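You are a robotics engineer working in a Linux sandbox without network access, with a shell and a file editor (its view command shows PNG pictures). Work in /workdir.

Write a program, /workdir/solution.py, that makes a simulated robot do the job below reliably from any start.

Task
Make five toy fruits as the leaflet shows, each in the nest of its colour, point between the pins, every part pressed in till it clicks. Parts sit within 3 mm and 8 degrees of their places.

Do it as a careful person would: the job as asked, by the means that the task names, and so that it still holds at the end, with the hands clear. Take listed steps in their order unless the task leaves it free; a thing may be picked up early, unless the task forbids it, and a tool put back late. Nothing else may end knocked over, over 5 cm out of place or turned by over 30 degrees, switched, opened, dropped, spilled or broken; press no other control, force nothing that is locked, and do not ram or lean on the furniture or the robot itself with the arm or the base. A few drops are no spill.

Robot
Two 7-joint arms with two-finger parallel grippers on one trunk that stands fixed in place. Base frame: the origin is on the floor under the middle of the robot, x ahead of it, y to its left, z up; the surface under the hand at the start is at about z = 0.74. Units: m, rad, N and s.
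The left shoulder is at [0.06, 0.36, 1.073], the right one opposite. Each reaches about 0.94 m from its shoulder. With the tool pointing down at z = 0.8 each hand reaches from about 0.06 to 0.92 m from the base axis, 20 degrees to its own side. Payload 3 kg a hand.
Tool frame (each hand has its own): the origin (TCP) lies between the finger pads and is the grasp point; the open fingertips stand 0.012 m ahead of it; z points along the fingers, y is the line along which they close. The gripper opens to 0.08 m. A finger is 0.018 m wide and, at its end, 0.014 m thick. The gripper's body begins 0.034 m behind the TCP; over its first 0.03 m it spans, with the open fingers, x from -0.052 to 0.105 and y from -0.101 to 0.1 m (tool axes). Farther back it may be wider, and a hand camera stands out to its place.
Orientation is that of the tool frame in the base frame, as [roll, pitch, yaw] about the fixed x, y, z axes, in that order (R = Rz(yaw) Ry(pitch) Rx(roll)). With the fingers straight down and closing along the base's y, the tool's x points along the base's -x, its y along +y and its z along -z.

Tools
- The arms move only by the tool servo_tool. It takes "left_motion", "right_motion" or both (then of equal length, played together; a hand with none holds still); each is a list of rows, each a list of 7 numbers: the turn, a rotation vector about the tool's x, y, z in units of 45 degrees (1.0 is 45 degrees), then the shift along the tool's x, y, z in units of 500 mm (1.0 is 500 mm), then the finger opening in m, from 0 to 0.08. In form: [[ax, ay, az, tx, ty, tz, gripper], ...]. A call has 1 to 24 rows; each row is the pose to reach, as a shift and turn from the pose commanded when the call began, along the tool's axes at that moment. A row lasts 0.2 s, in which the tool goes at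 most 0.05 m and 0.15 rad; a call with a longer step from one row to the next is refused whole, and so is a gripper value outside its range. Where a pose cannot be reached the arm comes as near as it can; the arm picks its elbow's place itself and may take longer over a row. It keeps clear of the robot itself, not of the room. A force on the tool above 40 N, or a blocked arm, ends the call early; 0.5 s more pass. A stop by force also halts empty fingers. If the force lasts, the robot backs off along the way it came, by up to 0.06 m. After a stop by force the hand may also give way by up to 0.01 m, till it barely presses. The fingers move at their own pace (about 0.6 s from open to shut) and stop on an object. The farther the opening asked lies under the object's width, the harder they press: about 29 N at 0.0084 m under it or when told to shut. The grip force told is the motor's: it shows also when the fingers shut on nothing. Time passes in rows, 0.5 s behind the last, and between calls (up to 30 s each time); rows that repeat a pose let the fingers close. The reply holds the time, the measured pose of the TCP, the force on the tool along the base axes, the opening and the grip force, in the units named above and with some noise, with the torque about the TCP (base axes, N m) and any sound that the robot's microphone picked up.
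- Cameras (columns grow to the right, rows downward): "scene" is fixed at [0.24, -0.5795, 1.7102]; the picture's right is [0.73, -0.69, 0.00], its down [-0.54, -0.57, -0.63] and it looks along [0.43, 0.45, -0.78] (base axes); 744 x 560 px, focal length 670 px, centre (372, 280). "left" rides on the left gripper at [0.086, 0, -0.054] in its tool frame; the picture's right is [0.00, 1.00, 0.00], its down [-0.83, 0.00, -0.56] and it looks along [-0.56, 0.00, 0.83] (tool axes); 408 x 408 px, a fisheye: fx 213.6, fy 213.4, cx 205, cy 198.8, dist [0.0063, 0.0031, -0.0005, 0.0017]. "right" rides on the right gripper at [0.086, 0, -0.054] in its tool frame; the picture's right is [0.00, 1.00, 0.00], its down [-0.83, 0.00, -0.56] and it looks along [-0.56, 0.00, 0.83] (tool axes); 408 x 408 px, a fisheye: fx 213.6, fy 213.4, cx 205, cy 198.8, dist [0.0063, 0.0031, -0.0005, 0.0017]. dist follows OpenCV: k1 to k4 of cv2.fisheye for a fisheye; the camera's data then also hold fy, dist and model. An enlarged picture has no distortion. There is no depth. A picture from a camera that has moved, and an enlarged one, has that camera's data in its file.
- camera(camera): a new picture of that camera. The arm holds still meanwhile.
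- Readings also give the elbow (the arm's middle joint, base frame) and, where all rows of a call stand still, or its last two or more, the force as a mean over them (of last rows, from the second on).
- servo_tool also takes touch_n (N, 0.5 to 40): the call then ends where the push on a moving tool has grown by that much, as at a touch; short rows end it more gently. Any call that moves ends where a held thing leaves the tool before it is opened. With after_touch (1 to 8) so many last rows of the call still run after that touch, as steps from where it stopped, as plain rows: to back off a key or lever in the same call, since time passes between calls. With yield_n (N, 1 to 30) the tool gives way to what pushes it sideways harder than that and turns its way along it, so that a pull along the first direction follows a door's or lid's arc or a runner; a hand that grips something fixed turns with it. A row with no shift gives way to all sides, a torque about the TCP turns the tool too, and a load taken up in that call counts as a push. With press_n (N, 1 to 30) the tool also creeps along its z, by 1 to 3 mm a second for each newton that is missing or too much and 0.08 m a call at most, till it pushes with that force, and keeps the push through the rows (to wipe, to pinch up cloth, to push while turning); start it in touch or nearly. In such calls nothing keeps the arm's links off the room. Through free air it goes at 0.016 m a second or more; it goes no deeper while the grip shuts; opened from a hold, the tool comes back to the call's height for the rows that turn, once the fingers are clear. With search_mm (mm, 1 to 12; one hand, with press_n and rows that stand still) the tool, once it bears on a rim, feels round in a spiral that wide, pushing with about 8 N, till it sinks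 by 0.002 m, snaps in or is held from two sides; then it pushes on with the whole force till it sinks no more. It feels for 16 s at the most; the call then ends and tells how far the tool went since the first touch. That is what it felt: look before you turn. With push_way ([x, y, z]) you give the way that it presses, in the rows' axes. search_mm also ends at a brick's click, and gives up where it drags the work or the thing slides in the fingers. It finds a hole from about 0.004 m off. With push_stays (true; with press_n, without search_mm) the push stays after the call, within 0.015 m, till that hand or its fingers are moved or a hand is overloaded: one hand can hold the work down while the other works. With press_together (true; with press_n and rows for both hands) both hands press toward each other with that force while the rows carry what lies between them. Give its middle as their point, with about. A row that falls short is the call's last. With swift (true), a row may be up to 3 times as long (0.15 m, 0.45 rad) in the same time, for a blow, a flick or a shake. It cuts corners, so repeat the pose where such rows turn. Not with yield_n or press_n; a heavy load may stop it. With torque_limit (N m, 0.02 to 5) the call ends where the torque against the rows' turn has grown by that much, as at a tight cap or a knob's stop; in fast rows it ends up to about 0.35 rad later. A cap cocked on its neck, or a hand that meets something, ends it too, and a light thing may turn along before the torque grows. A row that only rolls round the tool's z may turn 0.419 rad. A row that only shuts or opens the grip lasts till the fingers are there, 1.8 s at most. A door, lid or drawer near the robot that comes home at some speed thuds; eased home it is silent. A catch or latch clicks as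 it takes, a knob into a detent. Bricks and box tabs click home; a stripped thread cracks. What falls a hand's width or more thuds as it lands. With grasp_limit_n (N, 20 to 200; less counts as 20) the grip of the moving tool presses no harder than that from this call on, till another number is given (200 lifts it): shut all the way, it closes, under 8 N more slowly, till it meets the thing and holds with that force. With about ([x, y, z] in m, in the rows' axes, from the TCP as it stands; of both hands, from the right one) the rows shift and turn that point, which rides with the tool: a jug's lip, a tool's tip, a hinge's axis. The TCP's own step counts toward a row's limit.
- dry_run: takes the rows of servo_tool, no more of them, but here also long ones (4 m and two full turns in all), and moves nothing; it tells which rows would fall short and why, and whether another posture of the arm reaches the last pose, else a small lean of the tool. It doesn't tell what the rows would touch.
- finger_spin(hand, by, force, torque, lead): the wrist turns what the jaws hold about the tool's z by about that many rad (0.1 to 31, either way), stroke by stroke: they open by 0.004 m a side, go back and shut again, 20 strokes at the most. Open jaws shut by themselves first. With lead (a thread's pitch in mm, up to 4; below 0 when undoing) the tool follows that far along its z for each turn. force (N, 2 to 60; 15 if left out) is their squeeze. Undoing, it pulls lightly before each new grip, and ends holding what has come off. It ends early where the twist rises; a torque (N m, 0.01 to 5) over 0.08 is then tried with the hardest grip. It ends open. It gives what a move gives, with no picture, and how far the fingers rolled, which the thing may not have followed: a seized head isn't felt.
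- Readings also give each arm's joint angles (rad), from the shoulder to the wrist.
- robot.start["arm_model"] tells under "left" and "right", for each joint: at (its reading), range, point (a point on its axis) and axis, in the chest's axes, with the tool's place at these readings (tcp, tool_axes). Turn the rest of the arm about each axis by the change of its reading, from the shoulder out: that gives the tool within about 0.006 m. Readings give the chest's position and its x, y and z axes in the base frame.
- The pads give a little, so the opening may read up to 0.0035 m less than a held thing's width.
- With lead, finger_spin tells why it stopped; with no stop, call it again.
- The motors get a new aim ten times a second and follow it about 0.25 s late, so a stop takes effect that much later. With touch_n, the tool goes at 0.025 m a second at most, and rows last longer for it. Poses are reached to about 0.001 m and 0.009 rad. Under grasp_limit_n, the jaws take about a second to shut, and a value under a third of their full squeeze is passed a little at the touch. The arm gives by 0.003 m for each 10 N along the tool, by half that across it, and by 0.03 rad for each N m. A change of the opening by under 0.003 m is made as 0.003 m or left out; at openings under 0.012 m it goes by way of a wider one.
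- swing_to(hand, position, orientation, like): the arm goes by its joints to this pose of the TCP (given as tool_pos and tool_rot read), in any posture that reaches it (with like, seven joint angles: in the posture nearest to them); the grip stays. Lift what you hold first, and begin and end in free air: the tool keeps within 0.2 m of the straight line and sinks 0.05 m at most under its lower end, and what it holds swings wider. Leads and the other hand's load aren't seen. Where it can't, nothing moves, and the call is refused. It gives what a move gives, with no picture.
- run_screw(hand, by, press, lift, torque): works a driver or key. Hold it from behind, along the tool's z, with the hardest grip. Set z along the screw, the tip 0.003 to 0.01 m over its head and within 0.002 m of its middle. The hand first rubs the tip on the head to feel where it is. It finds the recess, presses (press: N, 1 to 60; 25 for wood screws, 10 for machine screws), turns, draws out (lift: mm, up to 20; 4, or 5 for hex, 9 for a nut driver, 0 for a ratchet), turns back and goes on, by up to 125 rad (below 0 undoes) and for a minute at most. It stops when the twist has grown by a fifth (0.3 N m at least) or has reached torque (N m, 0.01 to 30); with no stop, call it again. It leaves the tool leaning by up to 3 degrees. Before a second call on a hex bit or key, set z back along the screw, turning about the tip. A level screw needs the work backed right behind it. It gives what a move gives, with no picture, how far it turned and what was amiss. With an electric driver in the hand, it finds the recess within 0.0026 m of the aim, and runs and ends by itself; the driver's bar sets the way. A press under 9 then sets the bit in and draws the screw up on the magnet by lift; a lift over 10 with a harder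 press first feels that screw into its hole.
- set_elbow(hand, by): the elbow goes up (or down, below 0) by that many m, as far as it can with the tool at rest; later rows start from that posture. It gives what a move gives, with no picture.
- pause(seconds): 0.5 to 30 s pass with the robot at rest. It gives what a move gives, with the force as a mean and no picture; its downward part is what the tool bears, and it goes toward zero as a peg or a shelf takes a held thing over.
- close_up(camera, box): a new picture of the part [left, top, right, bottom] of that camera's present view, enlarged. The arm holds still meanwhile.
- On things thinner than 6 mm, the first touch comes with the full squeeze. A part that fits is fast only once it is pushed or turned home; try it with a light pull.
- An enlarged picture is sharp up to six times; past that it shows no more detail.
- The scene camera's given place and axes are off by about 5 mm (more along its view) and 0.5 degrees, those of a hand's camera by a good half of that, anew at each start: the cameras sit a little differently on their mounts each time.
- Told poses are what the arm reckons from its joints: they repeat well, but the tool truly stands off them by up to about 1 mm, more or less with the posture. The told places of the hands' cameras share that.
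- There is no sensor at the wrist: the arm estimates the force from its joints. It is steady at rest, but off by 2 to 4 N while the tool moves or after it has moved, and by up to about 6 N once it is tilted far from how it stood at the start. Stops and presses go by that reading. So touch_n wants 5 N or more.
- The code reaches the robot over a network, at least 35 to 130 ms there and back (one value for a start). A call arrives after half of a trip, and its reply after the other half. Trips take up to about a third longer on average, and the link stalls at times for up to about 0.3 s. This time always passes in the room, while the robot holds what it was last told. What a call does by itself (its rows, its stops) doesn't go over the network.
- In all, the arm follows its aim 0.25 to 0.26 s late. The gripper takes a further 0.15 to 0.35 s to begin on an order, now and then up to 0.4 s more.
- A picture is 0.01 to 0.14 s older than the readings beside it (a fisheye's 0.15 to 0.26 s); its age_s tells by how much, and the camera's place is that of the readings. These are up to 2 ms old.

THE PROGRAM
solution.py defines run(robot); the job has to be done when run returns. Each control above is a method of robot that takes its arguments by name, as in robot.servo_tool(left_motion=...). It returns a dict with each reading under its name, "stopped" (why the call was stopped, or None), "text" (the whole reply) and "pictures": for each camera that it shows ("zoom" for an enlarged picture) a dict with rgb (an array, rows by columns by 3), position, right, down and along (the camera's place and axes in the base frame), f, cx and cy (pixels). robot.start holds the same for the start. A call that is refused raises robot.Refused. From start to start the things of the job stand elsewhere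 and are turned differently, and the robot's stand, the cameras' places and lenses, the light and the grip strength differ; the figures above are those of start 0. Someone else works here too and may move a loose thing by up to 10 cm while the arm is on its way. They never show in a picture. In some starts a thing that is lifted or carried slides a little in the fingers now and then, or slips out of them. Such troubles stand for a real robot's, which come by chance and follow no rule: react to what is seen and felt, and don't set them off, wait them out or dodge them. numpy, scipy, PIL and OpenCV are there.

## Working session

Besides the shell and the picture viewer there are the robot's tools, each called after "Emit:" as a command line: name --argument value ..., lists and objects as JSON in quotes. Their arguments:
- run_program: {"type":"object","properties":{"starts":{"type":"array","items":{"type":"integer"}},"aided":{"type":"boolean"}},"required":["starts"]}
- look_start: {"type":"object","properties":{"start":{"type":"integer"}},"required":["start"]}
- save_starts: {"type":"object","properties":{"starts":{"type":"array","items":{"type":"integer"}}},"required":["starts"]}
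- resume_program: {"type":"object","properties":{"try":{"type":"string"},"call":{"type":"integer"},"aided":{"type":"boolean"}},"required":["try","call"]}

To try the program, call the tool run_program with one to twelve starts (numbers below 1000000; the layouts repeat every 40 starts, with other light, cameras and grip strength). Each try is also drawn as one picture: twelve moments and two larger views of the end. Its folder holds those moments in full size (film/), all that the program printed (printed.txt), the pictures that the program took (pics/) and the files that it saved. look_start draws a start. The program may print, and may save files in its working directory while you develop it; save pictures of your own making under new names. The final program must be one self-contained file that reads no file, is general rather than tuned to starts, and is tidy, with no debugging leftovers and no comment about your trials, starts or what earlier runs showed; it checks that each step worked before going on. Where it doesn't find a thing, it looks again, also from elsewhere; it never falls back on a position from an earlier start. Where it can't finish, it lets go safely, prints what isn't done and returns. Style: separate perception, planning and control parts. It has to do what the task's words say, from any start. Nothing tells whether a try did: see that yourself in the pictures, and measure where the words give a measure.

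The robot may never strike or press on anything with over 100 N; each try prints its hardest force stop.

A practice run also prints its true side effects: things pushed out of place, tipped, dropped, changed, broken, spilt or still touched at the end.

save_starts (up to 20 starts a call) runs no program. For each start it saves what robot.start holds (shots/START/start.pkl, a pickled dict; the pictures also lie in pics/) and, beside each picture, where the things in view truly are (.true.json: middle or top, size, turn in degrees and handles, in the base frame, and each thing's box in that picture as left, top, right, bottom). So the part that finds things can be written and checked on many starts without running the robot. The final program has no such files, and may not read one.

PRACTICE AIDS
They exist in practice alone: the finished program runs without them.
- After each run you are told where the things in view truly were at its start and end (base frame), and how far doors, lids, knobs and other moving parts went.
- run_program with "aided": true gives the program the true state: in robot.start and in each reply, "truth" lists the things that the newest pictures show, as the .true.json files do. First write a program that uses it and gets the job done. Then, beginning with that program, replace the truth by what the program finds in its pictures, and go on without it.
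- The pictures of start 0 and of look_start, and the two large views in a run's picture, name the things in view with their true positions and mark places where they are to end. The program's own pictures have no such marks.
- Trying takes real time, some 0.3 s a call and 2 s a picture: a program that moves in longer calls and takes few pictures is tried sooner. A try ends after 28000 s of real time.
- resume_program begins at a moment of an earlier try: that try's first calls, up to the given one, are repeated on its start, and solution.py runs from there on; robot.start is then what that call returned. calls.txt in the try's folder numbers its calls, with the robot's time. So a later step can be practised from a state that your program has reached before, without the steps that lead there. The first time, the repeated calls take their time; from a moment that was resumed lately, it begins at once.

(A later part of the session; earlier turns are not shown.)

```bash
cd /workdir && cat src/p4*.py; sed -n 1,150p src/p3*.py
```

```text
# ---------------------------------------------------------------------------------------
# Control
# ---------------------------------------------------------------------------------------

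EMPTY_GRIP = 1.5 * MM
# Postures with the elbow up and so away from the walls: the tool pointing down, or level and inward.
POSTURE_DOWN, POSTURE_LEVEL = [0, 0, 0, 2, 0, 1, 0], [0, 0.3, 0, 2.3, 1.7, 1.5, -0.8]


class Trouble(Exception):
    """A step did not work out; the job looks again and tries anew."""


class OutOfReach(Trouble):
    """An arm could not get to a pose from its present posture."""


class Link:
    """Calls to the robot, with its latest readings and a count of the joints that were heard to close."""

    def __init__(self, robot):
        self.robot = robot
        self.readings = robot.start
        self.clicks = 0

    def call(self, name, **arguments):
        try:
            reply = getattr(self.robot, name)(**arguments)
        except self.robot.Refused as refusal:
            raise OutOfReach(f"{name} was refused: {refusal}") from refusal
        if "left_tool_pos" in reply:
            self.readings = reply
        sounds = " ".join(line for line in reply["text"].splitlines() if line.startswith("heard"))
        self.clicks += sounds.count("snap") + sounds.count("click") - sounds.count("pop")
        return reply


class Hand:
    """One gripper with its camera."""

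    def __init__(self, link, side):
        self.link, self.side = link, side
        self.arm = Arm(link.robot.start, side)
        self.jaws = float(np.clip(self.opening, 0, 0.08))
        self.mount, self.mount_quality = CAMERA_MOUNT, 0.0
        self.white = np.ones(3, np.float32)
        self.load = None                # the part that it holds
        self.grasp = None               # how that part was taken
        self.grip = None                # its pose in the tool's frame

    @property
    def pose(self):
        readings = self.link.readings
        return rigid(readings[self.side + "_tool_pos"],
                     Rotation.from_euler("xyz", readings[self.side + "_tool_rot"]).as_matrix())

    @property
    def opening(self):
        return self.link.readings[self.side + "_opening"]

    @property
    def twisted(self):
        """Whether the elbow has wandered aside or the wrist has turned over, which costs it its range."""
        _, _, upper_arm, _, forearm, _, _ = self.link.readings[self.side + "_joint angles"]
        return abs(upper_arm) > 0.9 or (abs(forearm) > 2 and not lies_level(self.pose))

    def swing(self, goal=None):
        """Draw back into free air and go from there by the joints, to arrive with the elbow up at a
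        pose or somewhat above it. Without a goal the tool stays in that place."""
        x, y, z = self.pose[:3, 3]
        if z < 0.95:
            for place in (x, y, z + 0.05), (min(x, 0.55), y, 0.97):
                self.follow(self.arm.between(self.pose, rigid(place, self.pose[:3, :3])))
        goal = self.pose if goal is None else goal
        for lift in (0, 0.06, 0.12):
            with contextlib.suppress(OutOfReach):
                self.link.call("swing_to", hand=self.side, position=(shift(z=lift) @ goal)[:3, 3].tolist(),
                               orientation=Rotation.from_matrix(goal[:3, :3]).as_euler("xyz").tolist(),
                               like=POSTURE_LEVEL if lies_level(goal) else POSTURE_DOWN)
                return
        raise Trouble(f"the {self.side} arm found no way to swing")

    def play(self, steps, **options):
        """Play rows given as poses in the tool's present frame; return why they stopped, if so."""
        rows = [[*map(float, np.r_[rotation_vector(step) / 45, step[:3, 3] / 0.5]), self.jaws]
                for step in steps]
        stopped = self.link.call("servo_tool", **{self.side + "_motion": rows}, **options)["stopped"]
        if self.load is not None and self.opening < EMPTY_GRIP:
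            raise Trouble(f"the {self.load} slipped out of the fingers")
        return stopped

    def follow(self, poses):
        poses = poses + poses[-1:] * 2
        for first in range(0, len(poses), 16):
            here = inverse(self.pose)
            stopped = self.play([here @ pose for pose in poses[first:first + 16]])
            if stopped:
                raise Trouble(f"the {self.side} arm {stopped}")

    def move(self, *corners, exact=False):
        """Go by straight lines; an exact move then takes out what the arm fell short by."""
        legs = zip((self.pose,) + corners, corners)
        self.follow([pose for start, end in legs for pose in self.arm.between(start, end)])
        goal = corners[-1]
        for _ in range(2):
            if distance(self.pose, goal) > (0.35 * MM if exact else 5 * MM):
                self.follow(self.arm.between(self.pose, goal))
        if distance(self.pose, goal) > (2.5 * MM if exact else 20 * MM) or angle(self.pose, goal) > 5:
            raise OutOfReach(f"the {self.side} arm fell short")

    def feel_toward(self, goal, force=7):
        """Go ever more slowly toward a pose until it is reached; return whether the hand touched."""
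        step = inverse(self.pose) @ goal
        way = np.r_[step[:3, 3] / MM, rotation_vector(step)]
        shares = 1 - np.linspace(1, 0, 21)[1:] ** 2.2
        return bool(self.play([twist(share * way) for share in shares], touch_n=force))

    def rise(self, height):
        self.move(shift(z=height) @ self.pose)

    def back_off(self, length):
        """Draw back along the fingers; return whether something held on to the hand."""
        return self.feel_toward(self.pose @ shift(z=-length), force=15)

    def set_jaws(self, opening):
        if opening != self.jaws:
            self.jaws = float(min(opening, 0.08))
            self.play([np.eye(4)] * 3)

    def take(self, part, pose, grasp):
        """Shut the fingers on a part that lies at pose."""
        grip, width = inverse(self.pose) @ pose, grasp.hold.width
        self.set_jaws(0.0)
        if not -6 * MM < self.opening - width < 3 * MM:
            self.set_jaws(width + 7 * MM)
            raise Trouble(f"the fingers missed the {part}")
        self.load, self.grasp, self.grip = part, grasp, grip

    def feels_something(self):
        """Shut the fingers; return whether anything is between them."""
        self.set_jaws(0.0)
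        return self.opening >= EMPTY_GRIP

    def release(self, gap=7 * MM):
        """Open the fingers a little; return the part that they held."""
        part, self.load = self.load, None
        self.set_jaws(self.opening + gap)
        return part

    def push_down(self, forces):
        """Push straight down with one force after the other until something clicks."""
        clicks = self.link.clicks
        for force in forces:
            if self.link.clicks <= clicks:
                down = [float(-component) for component in self.pose[2, :3]]
                self.play([np.eye(4)] * 10, press_n=force, push_way=down)

    def look(self, point, radius):
        """An enlarged picture of what lies within a radius of a point."""
        camera = self.pose @ self.mount
        lens = self.link.robot.start["pictures"][self.side]
        size = np.array(lens["rgb"].shape[1::-1])
        local = transform(inverse(camera), point)
        off_axis = np.arctan2(np.hypot(*local[:2]), local[2])
        middle = unit(local[:2]) * off_axis * lens["f"] + [lens["cx"], lens["cy"]]
        half = np.clip(np.arctan(radius / np.linalg.norm(local)) * lens["f"], 30, 140)
        middle = np.clip(middle, half, size - half)
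        box = [int(round(value)) for value in (*(middle - half), *(middle + half))]
        picture = self.link.call("close_up", camera=self.side, box=box)["pictures"]["zoom"]
        fingers = [transform(self.pose, cloud) for cloud in finger_clouds(self.opening)]
        return View(picture, camera, self.white).without(fingers)

    def calibrate(self):
        """Learn the camera's tint and, from the pads that it sees, its true place on the hand."""
        picture = self.link.call("camera", camera=self.side)["pictures"][self.side]
        self.white = white_balance(picture["rgb"][40:230, 60:350])
        views = [self.look(transform(self.pose, np.array([0, side * (self.opening / 2 + 0.005), 0.003])),
                           0.02) for side in (-1, 1)]
        for view in views:
            view.pose, view.blind = CAMERA_MOUNT, 0 * view.blind
        fit = calibrate_mount(views, self.opening)
        if fit.quality > self.mount_quality:
            self.mount, self.mount_quality = fit.pose, fit.quality


# ---------------------------------------------------------------------------------------
# Planning
# ---------------------------------------------------------------------------------------

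KINDS = ("back", "sprig", "face")


@dataclass(eq=False)
class Part:
    """A shell or a sprig, with what is known of it."""
    kind: str
    colour: str
    pose: np.ndarray = None         # where it was last seen or left
    home: np.ndarray = None         # where it was laid out on its holder
    at_home: bool = False
    missing: bool = True            # has to be looked for
    stray: bool = False             # has to be looked at from several sides
    hidden: bool = False            # lies as expected, though a single picture did not show that
    pressed: bool = False           # has been pressed since it was last laid down
    seated: bool = False
    failed: list = field(default_factory=list)      # grasps that did not get hold of it
    shoves: list = field(default_factory=list)      # ways in which it would not be pushed

    def __str__(self):
        return "sprig" if self.kind == "sprig" else f"{self.colour} {self.kind} shell"

    def cloud(self):
        return transform(self.pose, SHAPES[self.kind].sparse)

    def seen_at(self, pose):
        """Take a new measure; of a part that has not moved yet it also tells where its holder is."""
        self.pose = pose
        self.at_home = self.at_home and distance(pose, self.home) < 0.02 and angle(pose, self.home) < 15
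        if self.at_home:
            self.home = pose


@dataclass(eq=False)
class Nest:
    colour: str
    offset: float                   # to the left of the jig's middle
    parts: dict                     # those that have clicked home, by kind

    def add(self, part, seat):
        part.pose, part.seated, part.stray, part.pressed = seat, True, False, False
        self.parts[part.kind] = part

    def remove_top(self):
        _, part = self.parts.popitem()
        part.seated = False
        return part


@dataclass
class Slab:
    """A flat, rectangular thing on the table; a tray's rim stands higher than its floor."""
    pose: np.ndarray
    size: tuple
    floor: float
    rim: float

    def covers(self, point):
        return np.all(np.abs(transform(inverse(self.pose), point)[:2]) < np.array(self.size) / 2)

    def cloud(self):
        xs, ys = (np.linspace(-0.5, 0.5, int(length / 0.004)) * length for length in self.size)
        rim = np.vstack([grid(xs, ys[[0, -1]], [self.rim]), grid(xs[[0, -1]], ys, [self.rim])])
        floor = grid(xs[::3], ys[::3], [self.floor - 3 * MM])
        return transform(self.pose, np.vstack([rim, floor]))


def slab_under(kind, poses):
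    """The tray, rest or board on which the five parts of a kind are laid out."""
    middle, sides, yaw = cv2.minAreaRect(np.float32([pose[:2, 3] / MM for pose in poses]))
    pose = shift(middle[0] * MM, middle[1] * MM, TABLE_Z) @ turn("z", yaw + 90 * (sides[0] < sides[1]))
    return Slab(pose, *HOLDER_SLABS[kind])


class World:
    """What is known of the table and the things on it."""

    def __init__(self):
        self.jig = None
        self.leaflet = None
        self.nests = []
        self.parts = [Part(kind, colour) for colour in FRUIT_COLOURS for kind in ("back", "face")]
        self.parts += [Part("sprig", "leaf") for _ in FRUIT_COLOURS]

    def loose(self, colour):
        return [part for part in self.parts if part.colour == colour and not part.seated]

    def placed(self, without=()):
        """The parts whose places are known."""
        return [part for part in self.parts if not part.missing and part not in without]

    def joints(self):
        return sum(len(nest.parts) for nest in self.nests)

    def steps(self):
        """The steps that can be taken now, in the leaflet's order: one whole fruit, then the
        other four kind by kind."""
        return [(kind, nest) for batch in (self.nests[:1], self.nests[1:])
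                for stage, kind in enumerate(KINDS) for nest in batch if len(nest.parts) == stage]

    def note_layout(self):
        """Remember where the holders stand, and order the parts from left to right."""
        for part in self.placed():
            part.home, part.at_home = part.pose, True
        self.parts.sort(key=lambda part: np.inf if part.missing else -part.pose[1, 3])

    def part_for(self, kind, nest):
        alike = [part for part in self.parts if part.kind == kind and part.colour in ("leaf", nest.colour)]
        return alike[self.nests.index(nest) if kind == "sprig" else 0]

    def label(self, nest):
        return self.jig @ shift(y=nest.offset)

    def seat(self, kind, nest):
        """Where a part belongs; one that goes on the back shell halves that shell's turn in the nest."""
        in_nest = self.label(nest) @ NEST_FROM_LABEL
        if kind == "back":
            return in_nest
        back = nest.parts["back"].pose
        return back @ SEAT_ON_BACK[kind] @ turn("z", heading(inverse(back) @ in_nest) / 2)

    def back_under(self, part, pose, within):
        """The back shell on which a face shell at pose lies, if any; against it the rim doesn't show."""
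        return next((other for other in self.placed([part])
                     if part.kind == "face" and other.colour == part.colour
                     and distance(other.pose @ SEAT_ON_BACK["face"], pose) < within), None)

    def intruders(self, part, seat):
        """Other loose parts that lie on a part's seat or right beside it."""
        return [other for other in self.placed([part])
                if not other.seated and distance(other.pose, seat) < 0.045]

    def homes(self, *kinds):
        return [part.home for part in self.parts if part.kind in kinds and part.home is not None]

    def slabs(self):
        plate = [] if self.jig is None else [Slab(self.jig @ shift(0.04, 0, -0.012), *JIG_SLAB)]
        return plate + [slab_under(kind, self.homes(kind)) for kind in KINDS
                        if len(self.homes(kind)) == len(FRUIT_COLOURS)]

    def floor(self, point):
        """Height of the table or of the slab under a point."""
        return TABLE_Z + max((slab.floor for slab in self.slabs() if slab.covers(point)), default=0)
```

```bash
cd /workdir && sed -n 150,670p src/p3*.py
```

```text
    def ground(self, part):
        """Height of the floor under a part; where the part lies on it, its own underside tells best."""
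        floor, underside = self.floor(part.pose[:3, 3]), part.cloud()[:, 2].min()
        return underside if underside < floor + 2 * MM else floor

    def lookalikes(self, colour, parts, margin):
        """Point clouds of what could be mistaken for a part of a colour: labels, prints, given parts."""
        clouds = [transform(self.label(nest), LABEL_CORNERS * MM)
                  for nest in self.nests if nest.colour == colour]
        clouds += [part.cloud() for part in parts if part.colour == colour]
        clouds = [cloud + margin * unit(cloud - cloud.mean(0)) for cloud in clouds]
        if self.leaflet is not None:
            prints = LEAFLET_POINTS[LEAFLET_POINTS[:, 2] > 0.03]
            clouds.append(transform(self.leaflet @ turn("y", LEAFLET_LEAN), prints))
        return clouds

    def assign(self, colour, sightings):
        """Match what was seen of a colour with its loose parts; those that have moved are strays."""
        parts = self.loose(colour)
        costs = np.array([[0.08 * (part.kind != kind) - 0.01 * fit.quality
                           + (0.1 if part.pose is None else min(distance(part.pose, fit.pose), 0.1))
                           for kind, fit in sightings] for part in parts])
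        matches = dict(zip(*linear_sum_assignment(costs.reshape(len(parts), len(sightings)))))
        for index, part in enumerate(parts):
            if index not in matches:
                part.missing = True
                continue
            kind, fit = sightings[matches[index]]
            pose = fit.pose if part.kind == kind else fit.pose @ turn("x", 180)
            if part.missing or distance(part.pose, pose) > 8 * MM or angle(part.pose, pose) > 20:
                part.stray = part.pose is not None or part.kind != kind or fit.quality < GOOD_FIT
                part.pose, part.missing, part.at_home = pose, False, False

    def obstacles(self, without=()):
        """A point cloud of everything that the hand should not touch, the table apart."""
        clouds = [thing.cloud() for thing in self.placed(without) + self.slabs()]
        clouds += [transform(shift(*home[:2, 3], TABLE_Z) @ turn("z", heading(home)), posts)
                   for kind, posts in HOLDER_POSTS.items() for home in self.homes(kind)]
        if self.jig is not None:
            clouds.append(transform(self.jig, JIG_POINTS))
        if self.leaflet is not None:
            clouds.append(transform(self.leaflet @ turn("y", LEAFLET_LEAN), LEAFLET_POINTS))
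        return np.vstack(clouds + [np.zeros((1, 3))])


def jig_points():
    """Points on the nests, their pins and the lugs that hold the plate down."""
    ring = np.radians(np.arange(0, 360, 15))
    nest = np.vstack([np.c_[17 * np.cos(ring), 17 * np.sin(ring), np.full(len(ring), -9)],
                      grid([19.6], [-10.5, 10.5], [-2])]) * MM
    lugs = grid(np.linspace(32, 56, 5), [-178, -168, 168, 178], [-7]) * MM
    return np.vstack([transform(shift(y=y) @ NEST_FROM_LABEL, nest) for y in LABEL_OFFSETS] + [lugs])


JIG_POINTS = jig_points()
JIG_SLAB = (0.098, 0.318), 0.012, 0.012
HOLDER_SLABS = {"back": ((0.21, 0.15), 0.004, 0.014), "sprig": ((0.3, 0.044), 0.004, 0.004),
                "face": ((0.208, 0.138), 0.009, 0.009)}
HOLDER_POSTS = {"face": grid([0], [0], [0.019, 0.025, 0.031]),
                "sprig": grid(*[np.linspace(-0.0135, 0.0135, 6)] * 2, [0.01, 0.016])}
LEAFLET_POINTS = grid([-0.005], np.linspace(-0.56, 0.56, 25) * LEAFLET_SIZE[0],
                      np.linspace(0, LEAFLET_SIZE[1], 16))


def hand_boxes(opening):
    """Fingers, body, camera and wrist as boxes (pose, half sizes) in the tool's frame."""
    boxes = [(shift(0, 0, -0.067), (0.030, 0.104, 0.036)),
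             (shift(-0.038, 0, -0.075), (0.017, 0.025, 0.032)),
             (CAMERA_MOUNT @ shift(z=-0.014), (0.025, 0.025, 0.018)),
             (shift(0, 0, -0.2), (0.055, 0.055, 0.11))]
    for side in (-1, 1):
        boxes += [(shift(0, side * (opening / 2 + 0.007), 0.003), (0.0085, 0.007, 0.009)),
                  (shift(0, side * (opening / 2 + 0.011), -0.007) @ turn("x", side * 27)
                   @ shift(z=-0.012), (0.0105, 0.0045, 0.014))]
    return boxes


def box_gaps(points, half):
    """How far points lie outside a box about the origin; below 0 if they are inside."""
    outside = np.abs(points) - half
    return np.linalg.norm(np.maximum(outside, 0), axis=-1) + np.minimum(outside.max(-1), 0)


def clearance(tool, opening, obstacles):
    """The least gap between the hand and the obstacles or the table."""
    gaps = []
    for pose, half in hand_boxes(opening):
        pose = tool @ pose
        gaps.append(box_gaps(transform(inverse(pose), obstacles), half).min())
        gaps.append(pose[2, 3] - np.abs(pose[2, :3]) @ half - TABLE_Z + 3 * MM)
    return min(gaps)


class Arm:
    """The reach of one arm and the range of its last joint, from the robot's own model."""

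    def __init__(self, start, side):
        model = start["arm_model"][side]
        chest = rigid(start["chest position"], np.array(start["chest axes"]).T)
        joints = transform(chest, np.array(model["point"]))
        tool = chest @ rigid(model["tcp"], np.array(model["tool_axes"]).T)
        self.side = side
        self.shoulder = joints[1]
        self.length = np.linalg.norm(joints[3] - joints[1]) + np.linalg.norm(joints[5] - joints[3])
        wrist = transform(inverse(tool), joints[5])
        self.wrist_aside, self.wrist_back = np.hypot(*wrist[:2]), wrist[2]
        sense = np.sign(model["axis"][6][2])
        self.middle_yaw = (heading(tool @ HAND_DOWN) - self.bearing(tool)
                           + sense * np.degrees(np.mean(model["range"][6]) - model["at"][6]))
        self.yaw_range = np.degrees(np.ptp(model["range"][6])) / 2 - 10

    def bearing(self, tool):
        x, y, _ = tool[:3, 3] - self.shoulder
        return np.degrees(np.arctan2(y, x))

    def easiest_yaw(self, tool):
        """The middle of the wrist's range; a tool that lies nearly level is turned by the forearm."""
        return 0 if lies_level(tool) else self.bearing(tool) + self.middle_yaw

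    def yaw(self, tool):
        """The tool's turn about the vertical, unwound the way the wrist has to make it."""
        x, y, z, w = Rotation.from_matrix((tool @ HAND_DOWN)[:3, :3]).as_quat()
        middle = self.easiest_yaw(tool)
        return middle + (np.degrees(2 * np.arctan2(z, w)) - middle + 180) % 360 - 180

    def reserve(self, tool):
        """How much farther the arm could stretch; below 0 if it cannot take the pose."""
        if abs(self.yaw(tool) - self.easiest_yaw(tool)) > self.yaw_range:
            return -1.0
        x, y, z = transform(inverse(tool), self.shoulder)
        return self.length - np.hypot(np.hypot(x, y) - self.wrist_aside, z - self.wrist_back)

    def between(self, start, end):
        """Poses from start to end, a row apart, easing in and out."""
        yaws = self.yaw(start), self.yaw(end)
        first, last = (turn("z", -yaw) @ pose for yaw, pose in zip(yaws, (start, end)))
        swing = rotation_vector(inverse(first) @ last)
        rows = max(distance(start, end) / 0.03, (abs(yaws[1] - yaws[0]) + np.linalg.norm(swing)) / 5.4)
        shares = np.linspace(0, 1, int(rows) + 2)[1:]
        return [rigid(start[:3, 3] + s * (end - start)[:3, 3],
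                      (turn("z", yaws[0] + s * (yaws[1] - yaws[0])) @ first
                       @ twist(np.r_[0, 0, 0, s * swing]))[:3, :3])
                for s in shares ** 2 * (3 - 2 * shares)]


TRAVEL_Z = TABLE_Z + 0.09
LOOK_DISTANCE = 0.058


def look_pose(tool, point):
    """The tool, turned as given, stood back so that its camera sees a point past the fingers."""
    return rigid(point, tool[:3, :3]) @ shift(z=-LOOK_DISTANCE)


def plan_looks(arm, point, obstacles):
    """Up to three poses that show a point from different sides, and how good a set they are."""
    bearing = arm.bearing(rigid(point))
    options = []
    for yaw, tilt in grid(np.arange(-140, 141, 20), [0, 15, 30, 45]):
        tool = turn("z", bearing) @ turn("y", -tilt) @ turn("z", yaw) @ HAND_DOWN
        tool = look_pose(tool, point) @ shift(z=-0.015)
        sight = unit((tool @ CAMERA_MOUNT)[:3, 3] - point)
        if sight[2] > 0.5 and arm.reserve(tool) > 5 * MM and clearance(tool, 0.08, obstacles) > 0.012:
            options.append((tool, sight, 0.002 * (tilt + 0.5 * abs(yaw))))
    best = (-np.inf, [])
    for chosen in itertools.combinations(options, min(3, len(options))):
        tools, sights, costs = zip(*chosen) if chosen else ((), (), ())
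        apart = min((np.linalg.norm(a - b) for a, b in itertools.combinations(sights, 2)), default=-1)
        if min(apart, 0.7) - sum(costs) > best[0]:
            best = (min(apart, 0.7) - sum(costs), sorted(tools, key=arm.yaw))
    return best


def route(arm, start, end, opening, obstacles):
    """Corners of a way over the things on the table, drawn back from whatever is in the way."""
    if distance(start, end) < 0.02 and angle(start, end) < 15:
        return [end]
    best = (-np.inf, None)
    for back, extra in sorted(itertools.product((0, 0.05, 0.1, 0.2), (0, 0.03, 0.07)), key=sum):
        over = [shift(z=max(0, TRAVEL_Z + extra - pose[2, 3])) @ pose for pose in (start, end)]
        corners = [start, over[0], shift(-back) @ over[0], shift(-back) @ over[1], over[1], end]
        corners = [b for a, b in zip(corners, corners[1:]) if not np.allclose(a, b)]
        poses = [pose for a, b in zip([start] + corners, corners) for pose in arm.between(a, b)
                 if min(distance(pose, start), distance(pose, end)) > 0.015
                 or min(angle(pose, start), angle(pose, end)) > 10]
        gap = min((min(clearance(pose, opening, obstacles), 3 * arm.reserve(pose) + 0.01)
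                   for pose in poses), default=1)
        if gap > 0.012:
            return corners
        best = max(best, (gap, corners), key=lambda entry: entry[0])
    return best[1]


@dataclass(frozen=True, eq=False)
class Hold:
    """A way to grip a part: across its width, the pads bearing on a line through a point."""
    point: np.ndarray               # a pose whose y axis is that line
    depth: float                    # where the line lies along the fingers, from the TCP
    width: float
    azimuths: tuple = (0,)          # turns about the part's z at which the pads still fit
    corner: float = 0.0             # how far the line lies off the pads' middle, toward their leading corners
    pitches: tuple = tuple(range(-180, 180, 5))     # turns of the fingers about the line


def point_hold(azimuth):
    """A hold between the point of a shell and its round side."""
    x, y, _ = transform(turn("z", -azimuth), np.array([23.2 * MM, 0, 0]))
    width = SHELL_RADIUS + abs(y)
    return Hold(shift(x / 2, y - np.sign(y) * width / 2), 6.5 * MM, width, (azimuth,))


SHELL_AZIMUTHS = (0, -12, 12, -22, 22, -42, 42)
DEEP_HOLD = Hold(shift(), 6.5 * MM, 2 * SHELL_RADIUS, SHELL_AZIMUTHS)
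TIP_HOLD = Hold(shift(z=MM), 10 * MM, 2 * SHELL_RADIUS, SHELL_AZIMUTHS)
LEAF_HOLD = Hold(shift(-10 * MM, 0, 0.5 * MM), PAD_MIDDLE, 39.7 * MM)
EDGE_HOLD = Hold(shift(-8 * MM, 0, 0.9 * MM), PAD_MIDDLE, 39 * MM, corner=8.5 * MM)
# The corner of a slanting finger fits into the bend of the stalk, even of a sprig that lies upside down.
STALK_HOLD = Hold(shift(9.3 * MM) @ turn("z", 90), 8.5 * MM, 6.6 * MM, corner=7 * MM,
                  pitches=tuple(side * pitch for side in (-1, 1) for slant in range(20, 50, 5)
                                for pitch in (slant, 180 - slant)))
# In the air, one finger passes between the leaves.
FORK_HOLD = Hold(shift(0, 2 * MM), PAD_MIDDLE, 22 * MM, (-90,))
# Holds that only serve to fetch a part out of a tight spot.
POINT_HOLDS = [point_hold(azimuth) for azimuth in (-66, 66, 90)]
FLAT_HOLD = Hold(shift(7 * MM) @ turn("x", 90), 6 * MM, 6.6 * MM)
SINGLE_LEAF_HOLDS = [Hold(shift(-15.8 * MM, side * 7.4 * MM, 1.2 * MM), PAD_MIDDLE, 11 * MM, (-36.5 * side,))
                     for side in (-1, 1)]
# Holds in which a part can be laid on its seat.
SEATING_HOLDS = {"back": [DEEP_HOLD], "sprig": [LEAF_HOLD, EDGE_HOLD], "face": [TIP_HOLD]}
# The giver's hold and azimuth, and the taker's, whose fingers pass each other in a handover.
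HANDOVERS = {(DEEP_HOLD, 42): (DEEP_HOLD, -42), (DEEP_HOLD, -42): (DEEP_HOLD, 42),
             (LEAF_HOLD, 0): (FORK_HOLD, -90), (FORK_HOLD, -90): (LEAF_HOLD, 0),
             (STALK_HOLD, 0): (LEAF_HOLD, 0)}


@dataclass(frozen=True)
class Grasp:
    """A hold as one hand takes it; the angles turn the tool from straight above the part."""
    side: str
    hold: Hold
    azimuth: float
    pitch: float
    flipped: bool
    roll: float = 0.0               # levels the fingers on a part that lies aslant

    def line(self, pose):
        """The frame whose y axis is the line on which the pads bear."""
        return pose @ turn("z", self.azimuth) @ self.hold.point

    def tool(self, pose, floor=0.0):
        """The tool's pose on a part that lies at pose, with the fingertips clear of the floor."""
        beside = -self.hold.corner * np.sign(np.sin(np.radians(2 * self.pitch)).round(6))
        tool = (self.line(pose) @ turn("x", self.roll) @ turn("y", self.pitch) @ shift(beside)
                @ turn("z", 180 * self.flipped) @ HAND_DOWN @ shift(z=-self.hold.depth))
        shallowest = FINGERTIP - 0.5 * MM - self.hold.depth
        return tool @ shift(z=-np.clip(floor + 0.7 * MM - self.lowest(tool), 0, shallowest))

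    def lowest(self, tool):
        """The height of the lowest corner of the open fingertips."""
        half = self.hold.width / 2 + 0.015
        return tool[2, 3] + tool[2, 2] * FINGERTIP - np.abs(tool[2, :2]) @ [0.008, half]

    def resemblance(self, other):
        if self.hold is not other.hold or abs(self.azimuth - other.azimuth) > 15:
            return 0
        posture = (self.side, self.flipped) == (other.side, other.flipped)
        return 1 + (posture and abs(self.pitch - other.pitch) < 8)


@dataclass
class Transfer:
    """One pick and the place to which the part is then taken."""
    grasp: Grasp
    target: str                     # "seat", "table" or "other hand"
    goal: np.ndarray                # of the part
    cost: float
    risk: float = 0.0               # the share of the cost that the pick has


def reach_cost(arm, tool):
    reserve = arm.reserve(tool)
    return np.inf if reserve < 2 * MM else max(0, 0.02 - reserve) / MM * 2.5


def best_opening(tool, width, obstacles):
    """The opening that shares the room fairly between a part and its neighbours, and that room."""
    openings = width + np.array([9, 7, 5, 3.5]) * MM
    rooms = [min((opening - width) / 2, clearance(tool, opening, obstacles)) for opening in openings]
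    return openings[np.argmax(rooms)], max(rooms)


def crowding_cost(tool, width, obstacles):
    """How tight the room is for the hand, at a part and where it stands to look at it."""
    gap = min(clearance(tool, width + 4 * MM, obstacles),
              clearance(tool @ shift(z=-LOOK_DISTANCE), 0.06, obstacles))
    return np.inf if gap < -4 * MM else max(0, 2.5 * MM - gap) / MM * 15


def free_place(world, part):
    """A place on the bare table in front of the jig."""
    others = world.homes(*KINDS) + [other.pose for other in world.placed([part])]
    places = [world.jig @ shift(x, y) for x, y in grid([-0.1, -0.14, -0.18], np.linspace(-0.1, 0.2, 7))]
    return min(places, key=lambda place: abs(place[1, 3]) + 0.5 * distance(place, world.jig)
               + 10 * max(0, 0.13 - min((distance(place, pose) for pose in others), default=1)))


def rest_poses(world, part):
    """Poses in which a part can lie on the bare table, either way up, with their costs."""
    place = free_place(world, part)
    rests = []
    for yaw, roll in grid(np.arange(-150, 181, 30), [0, 180]):
        pose = place @ turn("z", yaw) @ turn("x", roll)
        pose[2, 3] += TABLE_Z - transform(pose, SHAPES[part.kind].coarse)[:, 2].min()
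        rests.append((abs(yaw) / 6 + roll, pose))
    return rests


def laying_cost(arm, tool):
    return reach_cost(arm, tool) + 0.2 * tool_lean(tool) if tool_lean(tool) < 55 else np.inf


def plan_rest(world, arm, part, grip):
    """The pose in which a held part is best laid on the table."""
    options = [(cost + laying_cost(arm, pose @ inverse(grip)), pose) for cost, pose in rest_poses(world, part)
               if clearance(pose @ inverse(grip), 0.05, np.zeros((1, 3))) > -5 * MM]
    upright_hand = rigid(free_place(world, part)[:3, 3], (HAND_DOWN @ grip)[:3, :3])
    return min(options + [(1000, upright_hand)], key=lambda entry: entry[0])[1]


def plan_handover(world, arms, part, grasp):
    """The other hand's grasp on a held part, from its far side, and the part's pose as they meet:
    the hands lie level and face each other, with their cameras up and toward the robot."""
    side = next(side for side in arms if side != grasp.side)
    hold, azimuth = HANDOVERS.get((grasp.hold, grasp.azimuth), (FORK_HOLD, -90))
    place = shift(free_place(world, part)[0, 3], 0, TABLE_Z + 0.18)
    across = [0, -np.sign(arms[side].shoulder[1]), 0]
    options = []
    for flipped, roll in itertools.product((False, True), range(2, 360, 10)):
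        taker = Grasp(side, hold, azimuth, 0 if abs(grasp.pitch) > 90 else 180, flipped)
        tools = [each.tool(np.eye(4), -1) for each in (grasp, taker)]
        facing = Rotation.align_vectors([across], [tools[1][:3, 2] - tools[0][:3, 2]])[0].as_matrix()
        meeting = place @ turn("y", roll) @ rigid(rotation=facing)
        cameras = [(meeting @ tool)[:3, 0] @ unit(np.array([-1, 0, 1])) for tool in tools]
        options.append((min(cameras), taker, meeting))
    return max(options, key=lambda entry: entry[0])[1:]


def grasps(arms, part, floor):
    """Every grasp that comes at a part from above."""
    if part.kind == "sprig":
        lies_flat = (part.pose @ LEAF_HOLD.point)[2, 3] < floor + 7 * MM
        holds = [EDGE_HOLD if lies_flat else LEAF_HOLD, STALK_HOLD, FLAT_HOLD] + SINGLE_LEAF_HOLDS
    else:
        holds = [DEEP_HOLD] + POINT_HOLDS + [TIP_HOLD] * (part.kind == "face")
    for hold, azimuth in ((hold, azimuth) for hold in holds for azimuth in hold.azimuths):
        line = part.pose @ turn("z", azimuth) @ hold.point
        slant = np.degrees(np.arcsin(line[2, 1])) * np.sign(line[2, 2])
        rolls = [0.0] + [-np.clip(slant, -15, 15)] * int(abs(slant) > 4)
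        for roll, pitch in itertools.product(rolls, hold.pitches):
            if lean(line @ turn("x", roll) @ turn("y", pitch)) < 53:
                for side, flipped in itertools.product(arms, (False, True)):
                    yield Grasp(side, hold, azimuth, pitch, flipped, roll)


def picking_cost(arm, part, grasp, tool, floor):
    """How risky a grasp is: upright, level fingers that stay off the floor are best."""
    sunk = (floor - grasp.lowest(tool)) / MM
    cost = reach_cost(arm, tool) + 0.4 * tool_lean(tool) + 0.3 * abs(grasp.azimuth) + 2 * abs(grasp.roll)
    cost += 0.5 * max(0, abs(arm.yaw(tool) - arm.easiest_yaw(tool)) - 115)
    cost += 60 * abs(tool[2, 1]) + (25 * max(0, sunk - 0.5) if sunk < 2.5 else np.inf)
    if part.kind == "sprig":
        # The pads cannot catch an edge that lies on the floor.
        line = grasp.line(part.pose)
        height = (line[2, 3] - abs(line[2, 1]) * grasp.hold.width / 2 - floor) / MM
        cost += 60 * max(0, 2.5 - height) if height > 1.8 else np.inf
    if grasp.hold is STALK_HOLD:
        cost += abs(abs(abs(grasp.pitch) - 90) - 57)
    if grasp.hold is LEAF_HOLD:
        # A leaf's thin edge can wedge itself into a pad unless it lies aslant on it.
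        cost += 1.5 * np.clip(10 - grasp.pitch, 0, 10)
    if grasp.hold is EDGE_HOLD:
        # Flat leaves are caught by the pads' lower corners: the fingers point toward the stalk.
        cost += 200 * abs(tool[:2, 2] @ unit(part.pose[:2, 0]) - 0.31)
    return cost


def plan_transfer(world, arms, part, nest, active):
    """The cheapest next move for a part: to its seat, to the table for a new grip, or to the other
    hand, which turns it over."""
    floor = world.ground(part)
    seat = world.seat(part.kind, nest)
    rests = rest_poses(world, part)
    rested = distance(part.pose, rests[0][1]) < 0.04
    options, risks = [], {}
    for grasp in grasps(arms, part, floor):
        arm = arms[grasp.side]
        pick = grasp.tool(part.pose, floor)
        risks[grasp] = picking_cost(arm, part, grasp, pick, floor)
        cost = risks[grasp] + 4 * (grasp.side != active) + 25 * sum(map(grasp.resemblance, part.failed))
        if cost == np.inf:
            continue
        from_part = inverse(part.pose) @ pick
        straight = abs(grasp.azimuth) < 25 and abs(grasp.pitch) <= 40 and not grasp.roll
        if straight and grasp.hold in SEATING_HOLDS[part.kind]:
            tool = seat @ from_part
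            seating = reach_cost(arm, tool) + 0.8 * tool_lean(tool) + 12 * grasp.flipped
            options.append((Transfer(grasp, "seat", seat, cost + seating), pick))
        from_behind = abs(grasp.pitch) >= (135 if part.kind == "sprig" else 155)
        if from_behind and (grasp.hold, grasp.azimuth) in HANDOVERS:
            options.append((Transfer(grasp, "other hand", None, cost + 120), pick))
        if grasp.hold is FLAT_HOLD:
            options.append((Transfer(grasp, "table", None, cost + 150), pick))
        for rest_cost, pose in rests:
            if pose[2, :3] @ from_part[:3, 2] < -0.55:
                idle = rested and abs(lean(pose) - lean(part.pose)) < 20
                resting = rest_cost + laying_cost(arm, pose @ from_part) + (200 if idle else 45)
                options.append((Transfer(grasp, "table", pose, cost + resting), pick))

    beneath = list(nest.parts.values())
    at_pick = world.obstacles([part] + (beneath if lies_near(part, seat) else []))
    at_goal = world.obstacles([part] + beneath)
    best, least, crowding = None, np.inf, {}
    for option, pick in sorted(options, key=lambda entry: entry[0].cost):
        if option.cost >= least:
            break
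        width = option.grasp.hold.width
        if option.grasp not in crowding:
            crowding[option.grasp] = crowding_cost(pick, width, at_pick)
        option.cost += crowding[option.grasp]
        if option.cost < least and option.goal is not None:
            option.cost += crowding_cost(option.goal @ inverse(part.pose) @ pick, width, at_goal)
        if option.cost < least:
            best, least = option, option.cost
            best.risk = crowding[best.grasp] + risks[best.grasp]
    return best


def ways_out(cloud, obstacles):
    """Yield the straight slides that give a part more room, in steps, and the room gained."""
    walls = cKDTree(obstacles[obstacles[:, 2] > cloud[:, 2].min() + 2 * MM, :2])
    for bearing in range(0, 360, 15):
        steps = np.linspace(0, 0.2, 21)[:, None] * turn("z", bearing)[:3, 0]
        rooms = walls.query((cloud + steps[:, None])[..., :2])[0].min(1).clip(0, 0.03)
        # The part may graze a wall as long as its middle keeps away.
        lane = walls.query((cloud.mean(0) + steps)[:, :2])[0]
        passable = np.cumprod(lane > np.minimum(0.012, np.maximum.accumulate(lane) - 4 * MM))
        last = np.argmax(rooms * passable - 0.7 * MM * np.arange(len(steps)))
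        if rooms[last] > rooms[0] + 5 * MM:
            yield steps[:last + 1], rooms[last] - rooms[0]


def finger_gaps(tool, shifts, points):
    """The gaps between points and the shut fingers, for each of some shifts of the tool."""
    local = transform(inverse(tool @ shift(z=FINGERTIP - 0.02)), points - shifts[:, None])
    return box_gaps(local, (0.0085, 0.014, 0.02))


def strokes(cloud, obstacles, floor):
    """Yield, with its merit, the best start of the shut fingers for each of their turns and each
    way out. A good stroke pushes with the fingers' side, well above their tip, at the part's middle."""
    middle = cloud.mean(0)
    slides = list(ways_out(cloud, obstacles))
    near = obstacles[np.linalg.norm(obstacles - middle, axis=1) < 0.075]
    span, heights = np.arange(-39, 40, 3) * MM, np.arange(floor + MM, cloud[:, 2].max() - 2 * MM, 4 * MM)
    for yaw, tilt in grid(range(0, 360, 20), [0, -25, 25]) if slides else []:
        tool = shift(*middle[:2]) @ turn("z", yaw) @ turn("y", tilt) @ HAND_DOWN
        tool[2, 3] = np.abs(tool[2, :3]) @ [0.0085, 0, FINGERTIP]
        places = grid(span, span, heights)
        places = places[np.abs(finger_gaps(tool, places, cloud).min(1) - 3.5 * MM) < 2 * MM]
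        places = places[finger_gaps(tool, places, near).min(1, initial=1) > 2 * MM]
        bites = FINGERTIP - transform(inverse(tool), cloud - places[:, None])[..., 2]
        for steps, gain in slides if len(places) else []:
            way = unit(steps[-1])
            met = finger_gaps(tool, places + 9 * MM * way, cloud) < 0
            aside = np.cross(way, cloud - middle)[:, 2]
            miss = np.maximum(np.where(met, aside, 1).min(1), np.where(met, -aside, 1).min(1)).clip(0)
            bite = np.where(met, bites, -1).max(1)
            merits = (gain + 3 * np.minimum(bite, 4 * MM) - 1.5 * miss - 0.15 * steps[-1, 0]) / MM
            merits -= len(steps) + 0.1 * abs(tilt)
            best = np.argmax(np.where(bite > 1.5 * MM, merits, -np.inf))
            if bite[best] > 1.5 * MM:
                yield merits[best], rigid(places[best]) @ tool, steps + 4 * MM * way


def plan_push(world, arms, part):
    """A stroke that shoves a part into the open: the arm's side, the tool's first pose and its
    shift. None if there is no such stroke, or if the part sits on a block or peg."""
    if part.at_home and part.kind != "back":
        return None
    obstacles = world.obstacles([part])
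    for _, start, steps in sorted(strokes(part.cloud(), obstacles, world.ground(part)), key=lambda s: -s[0]):
        tools = [start] + [rigid(step) @ start for step in steps]
        costs = {side: max(reach_cost(arm, tool) for tool in (tools[0], tools[-1]))
                 + 0.2 * abs(arm.yaw(start) - arm.easiest_yaw(start)) for side, arm in arms.items()}
        if (min(costs.values()) < 50 and all(unit(steps[-1]) @ tried < 0.9 for tried in part.shoves)
                and all(clearance(tool, 0, obstacles) > 1.5 * MM for tool in tools)):
            return min(costs, key=costs.get), start, steps[-1]
    return None


def agree(pose, other):
    return distance(pose, other) < 3 * MM and angle(pose, other) < 6


def lies_near(part, seat):
    return distance(part.pose, seat) < 6 * MM and angle(part.pose, seat) < 20


def wants_room(part, plan, seat):
    """Whether to shove a part rather than pick it: after picks that failed, or before a risky one."""
    risky = plan.risk > 55 and not part.at_home and not lies_near(part, seat)
    return len(part.failed) + 3 * risky > 2 * len(part.shoves) + 2


def lies_in_place(part, seat, clicked):
    """Whether a part lies on its seat so well that a push will take it home, or that it may stay."""
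    off = inverse(seat) @ part.pose
    x, y, z = off[:3, 3] / MM
    most_shift, most_turn = (3, 5.5 if part.kind == "back" else 7) if clicked else (2.2, 3.5)
    return np.hypot(x, y) < most_shift and -2.5 < z < 4 and lean(off) < 7 and abs(heading(off)) < most_turn
```

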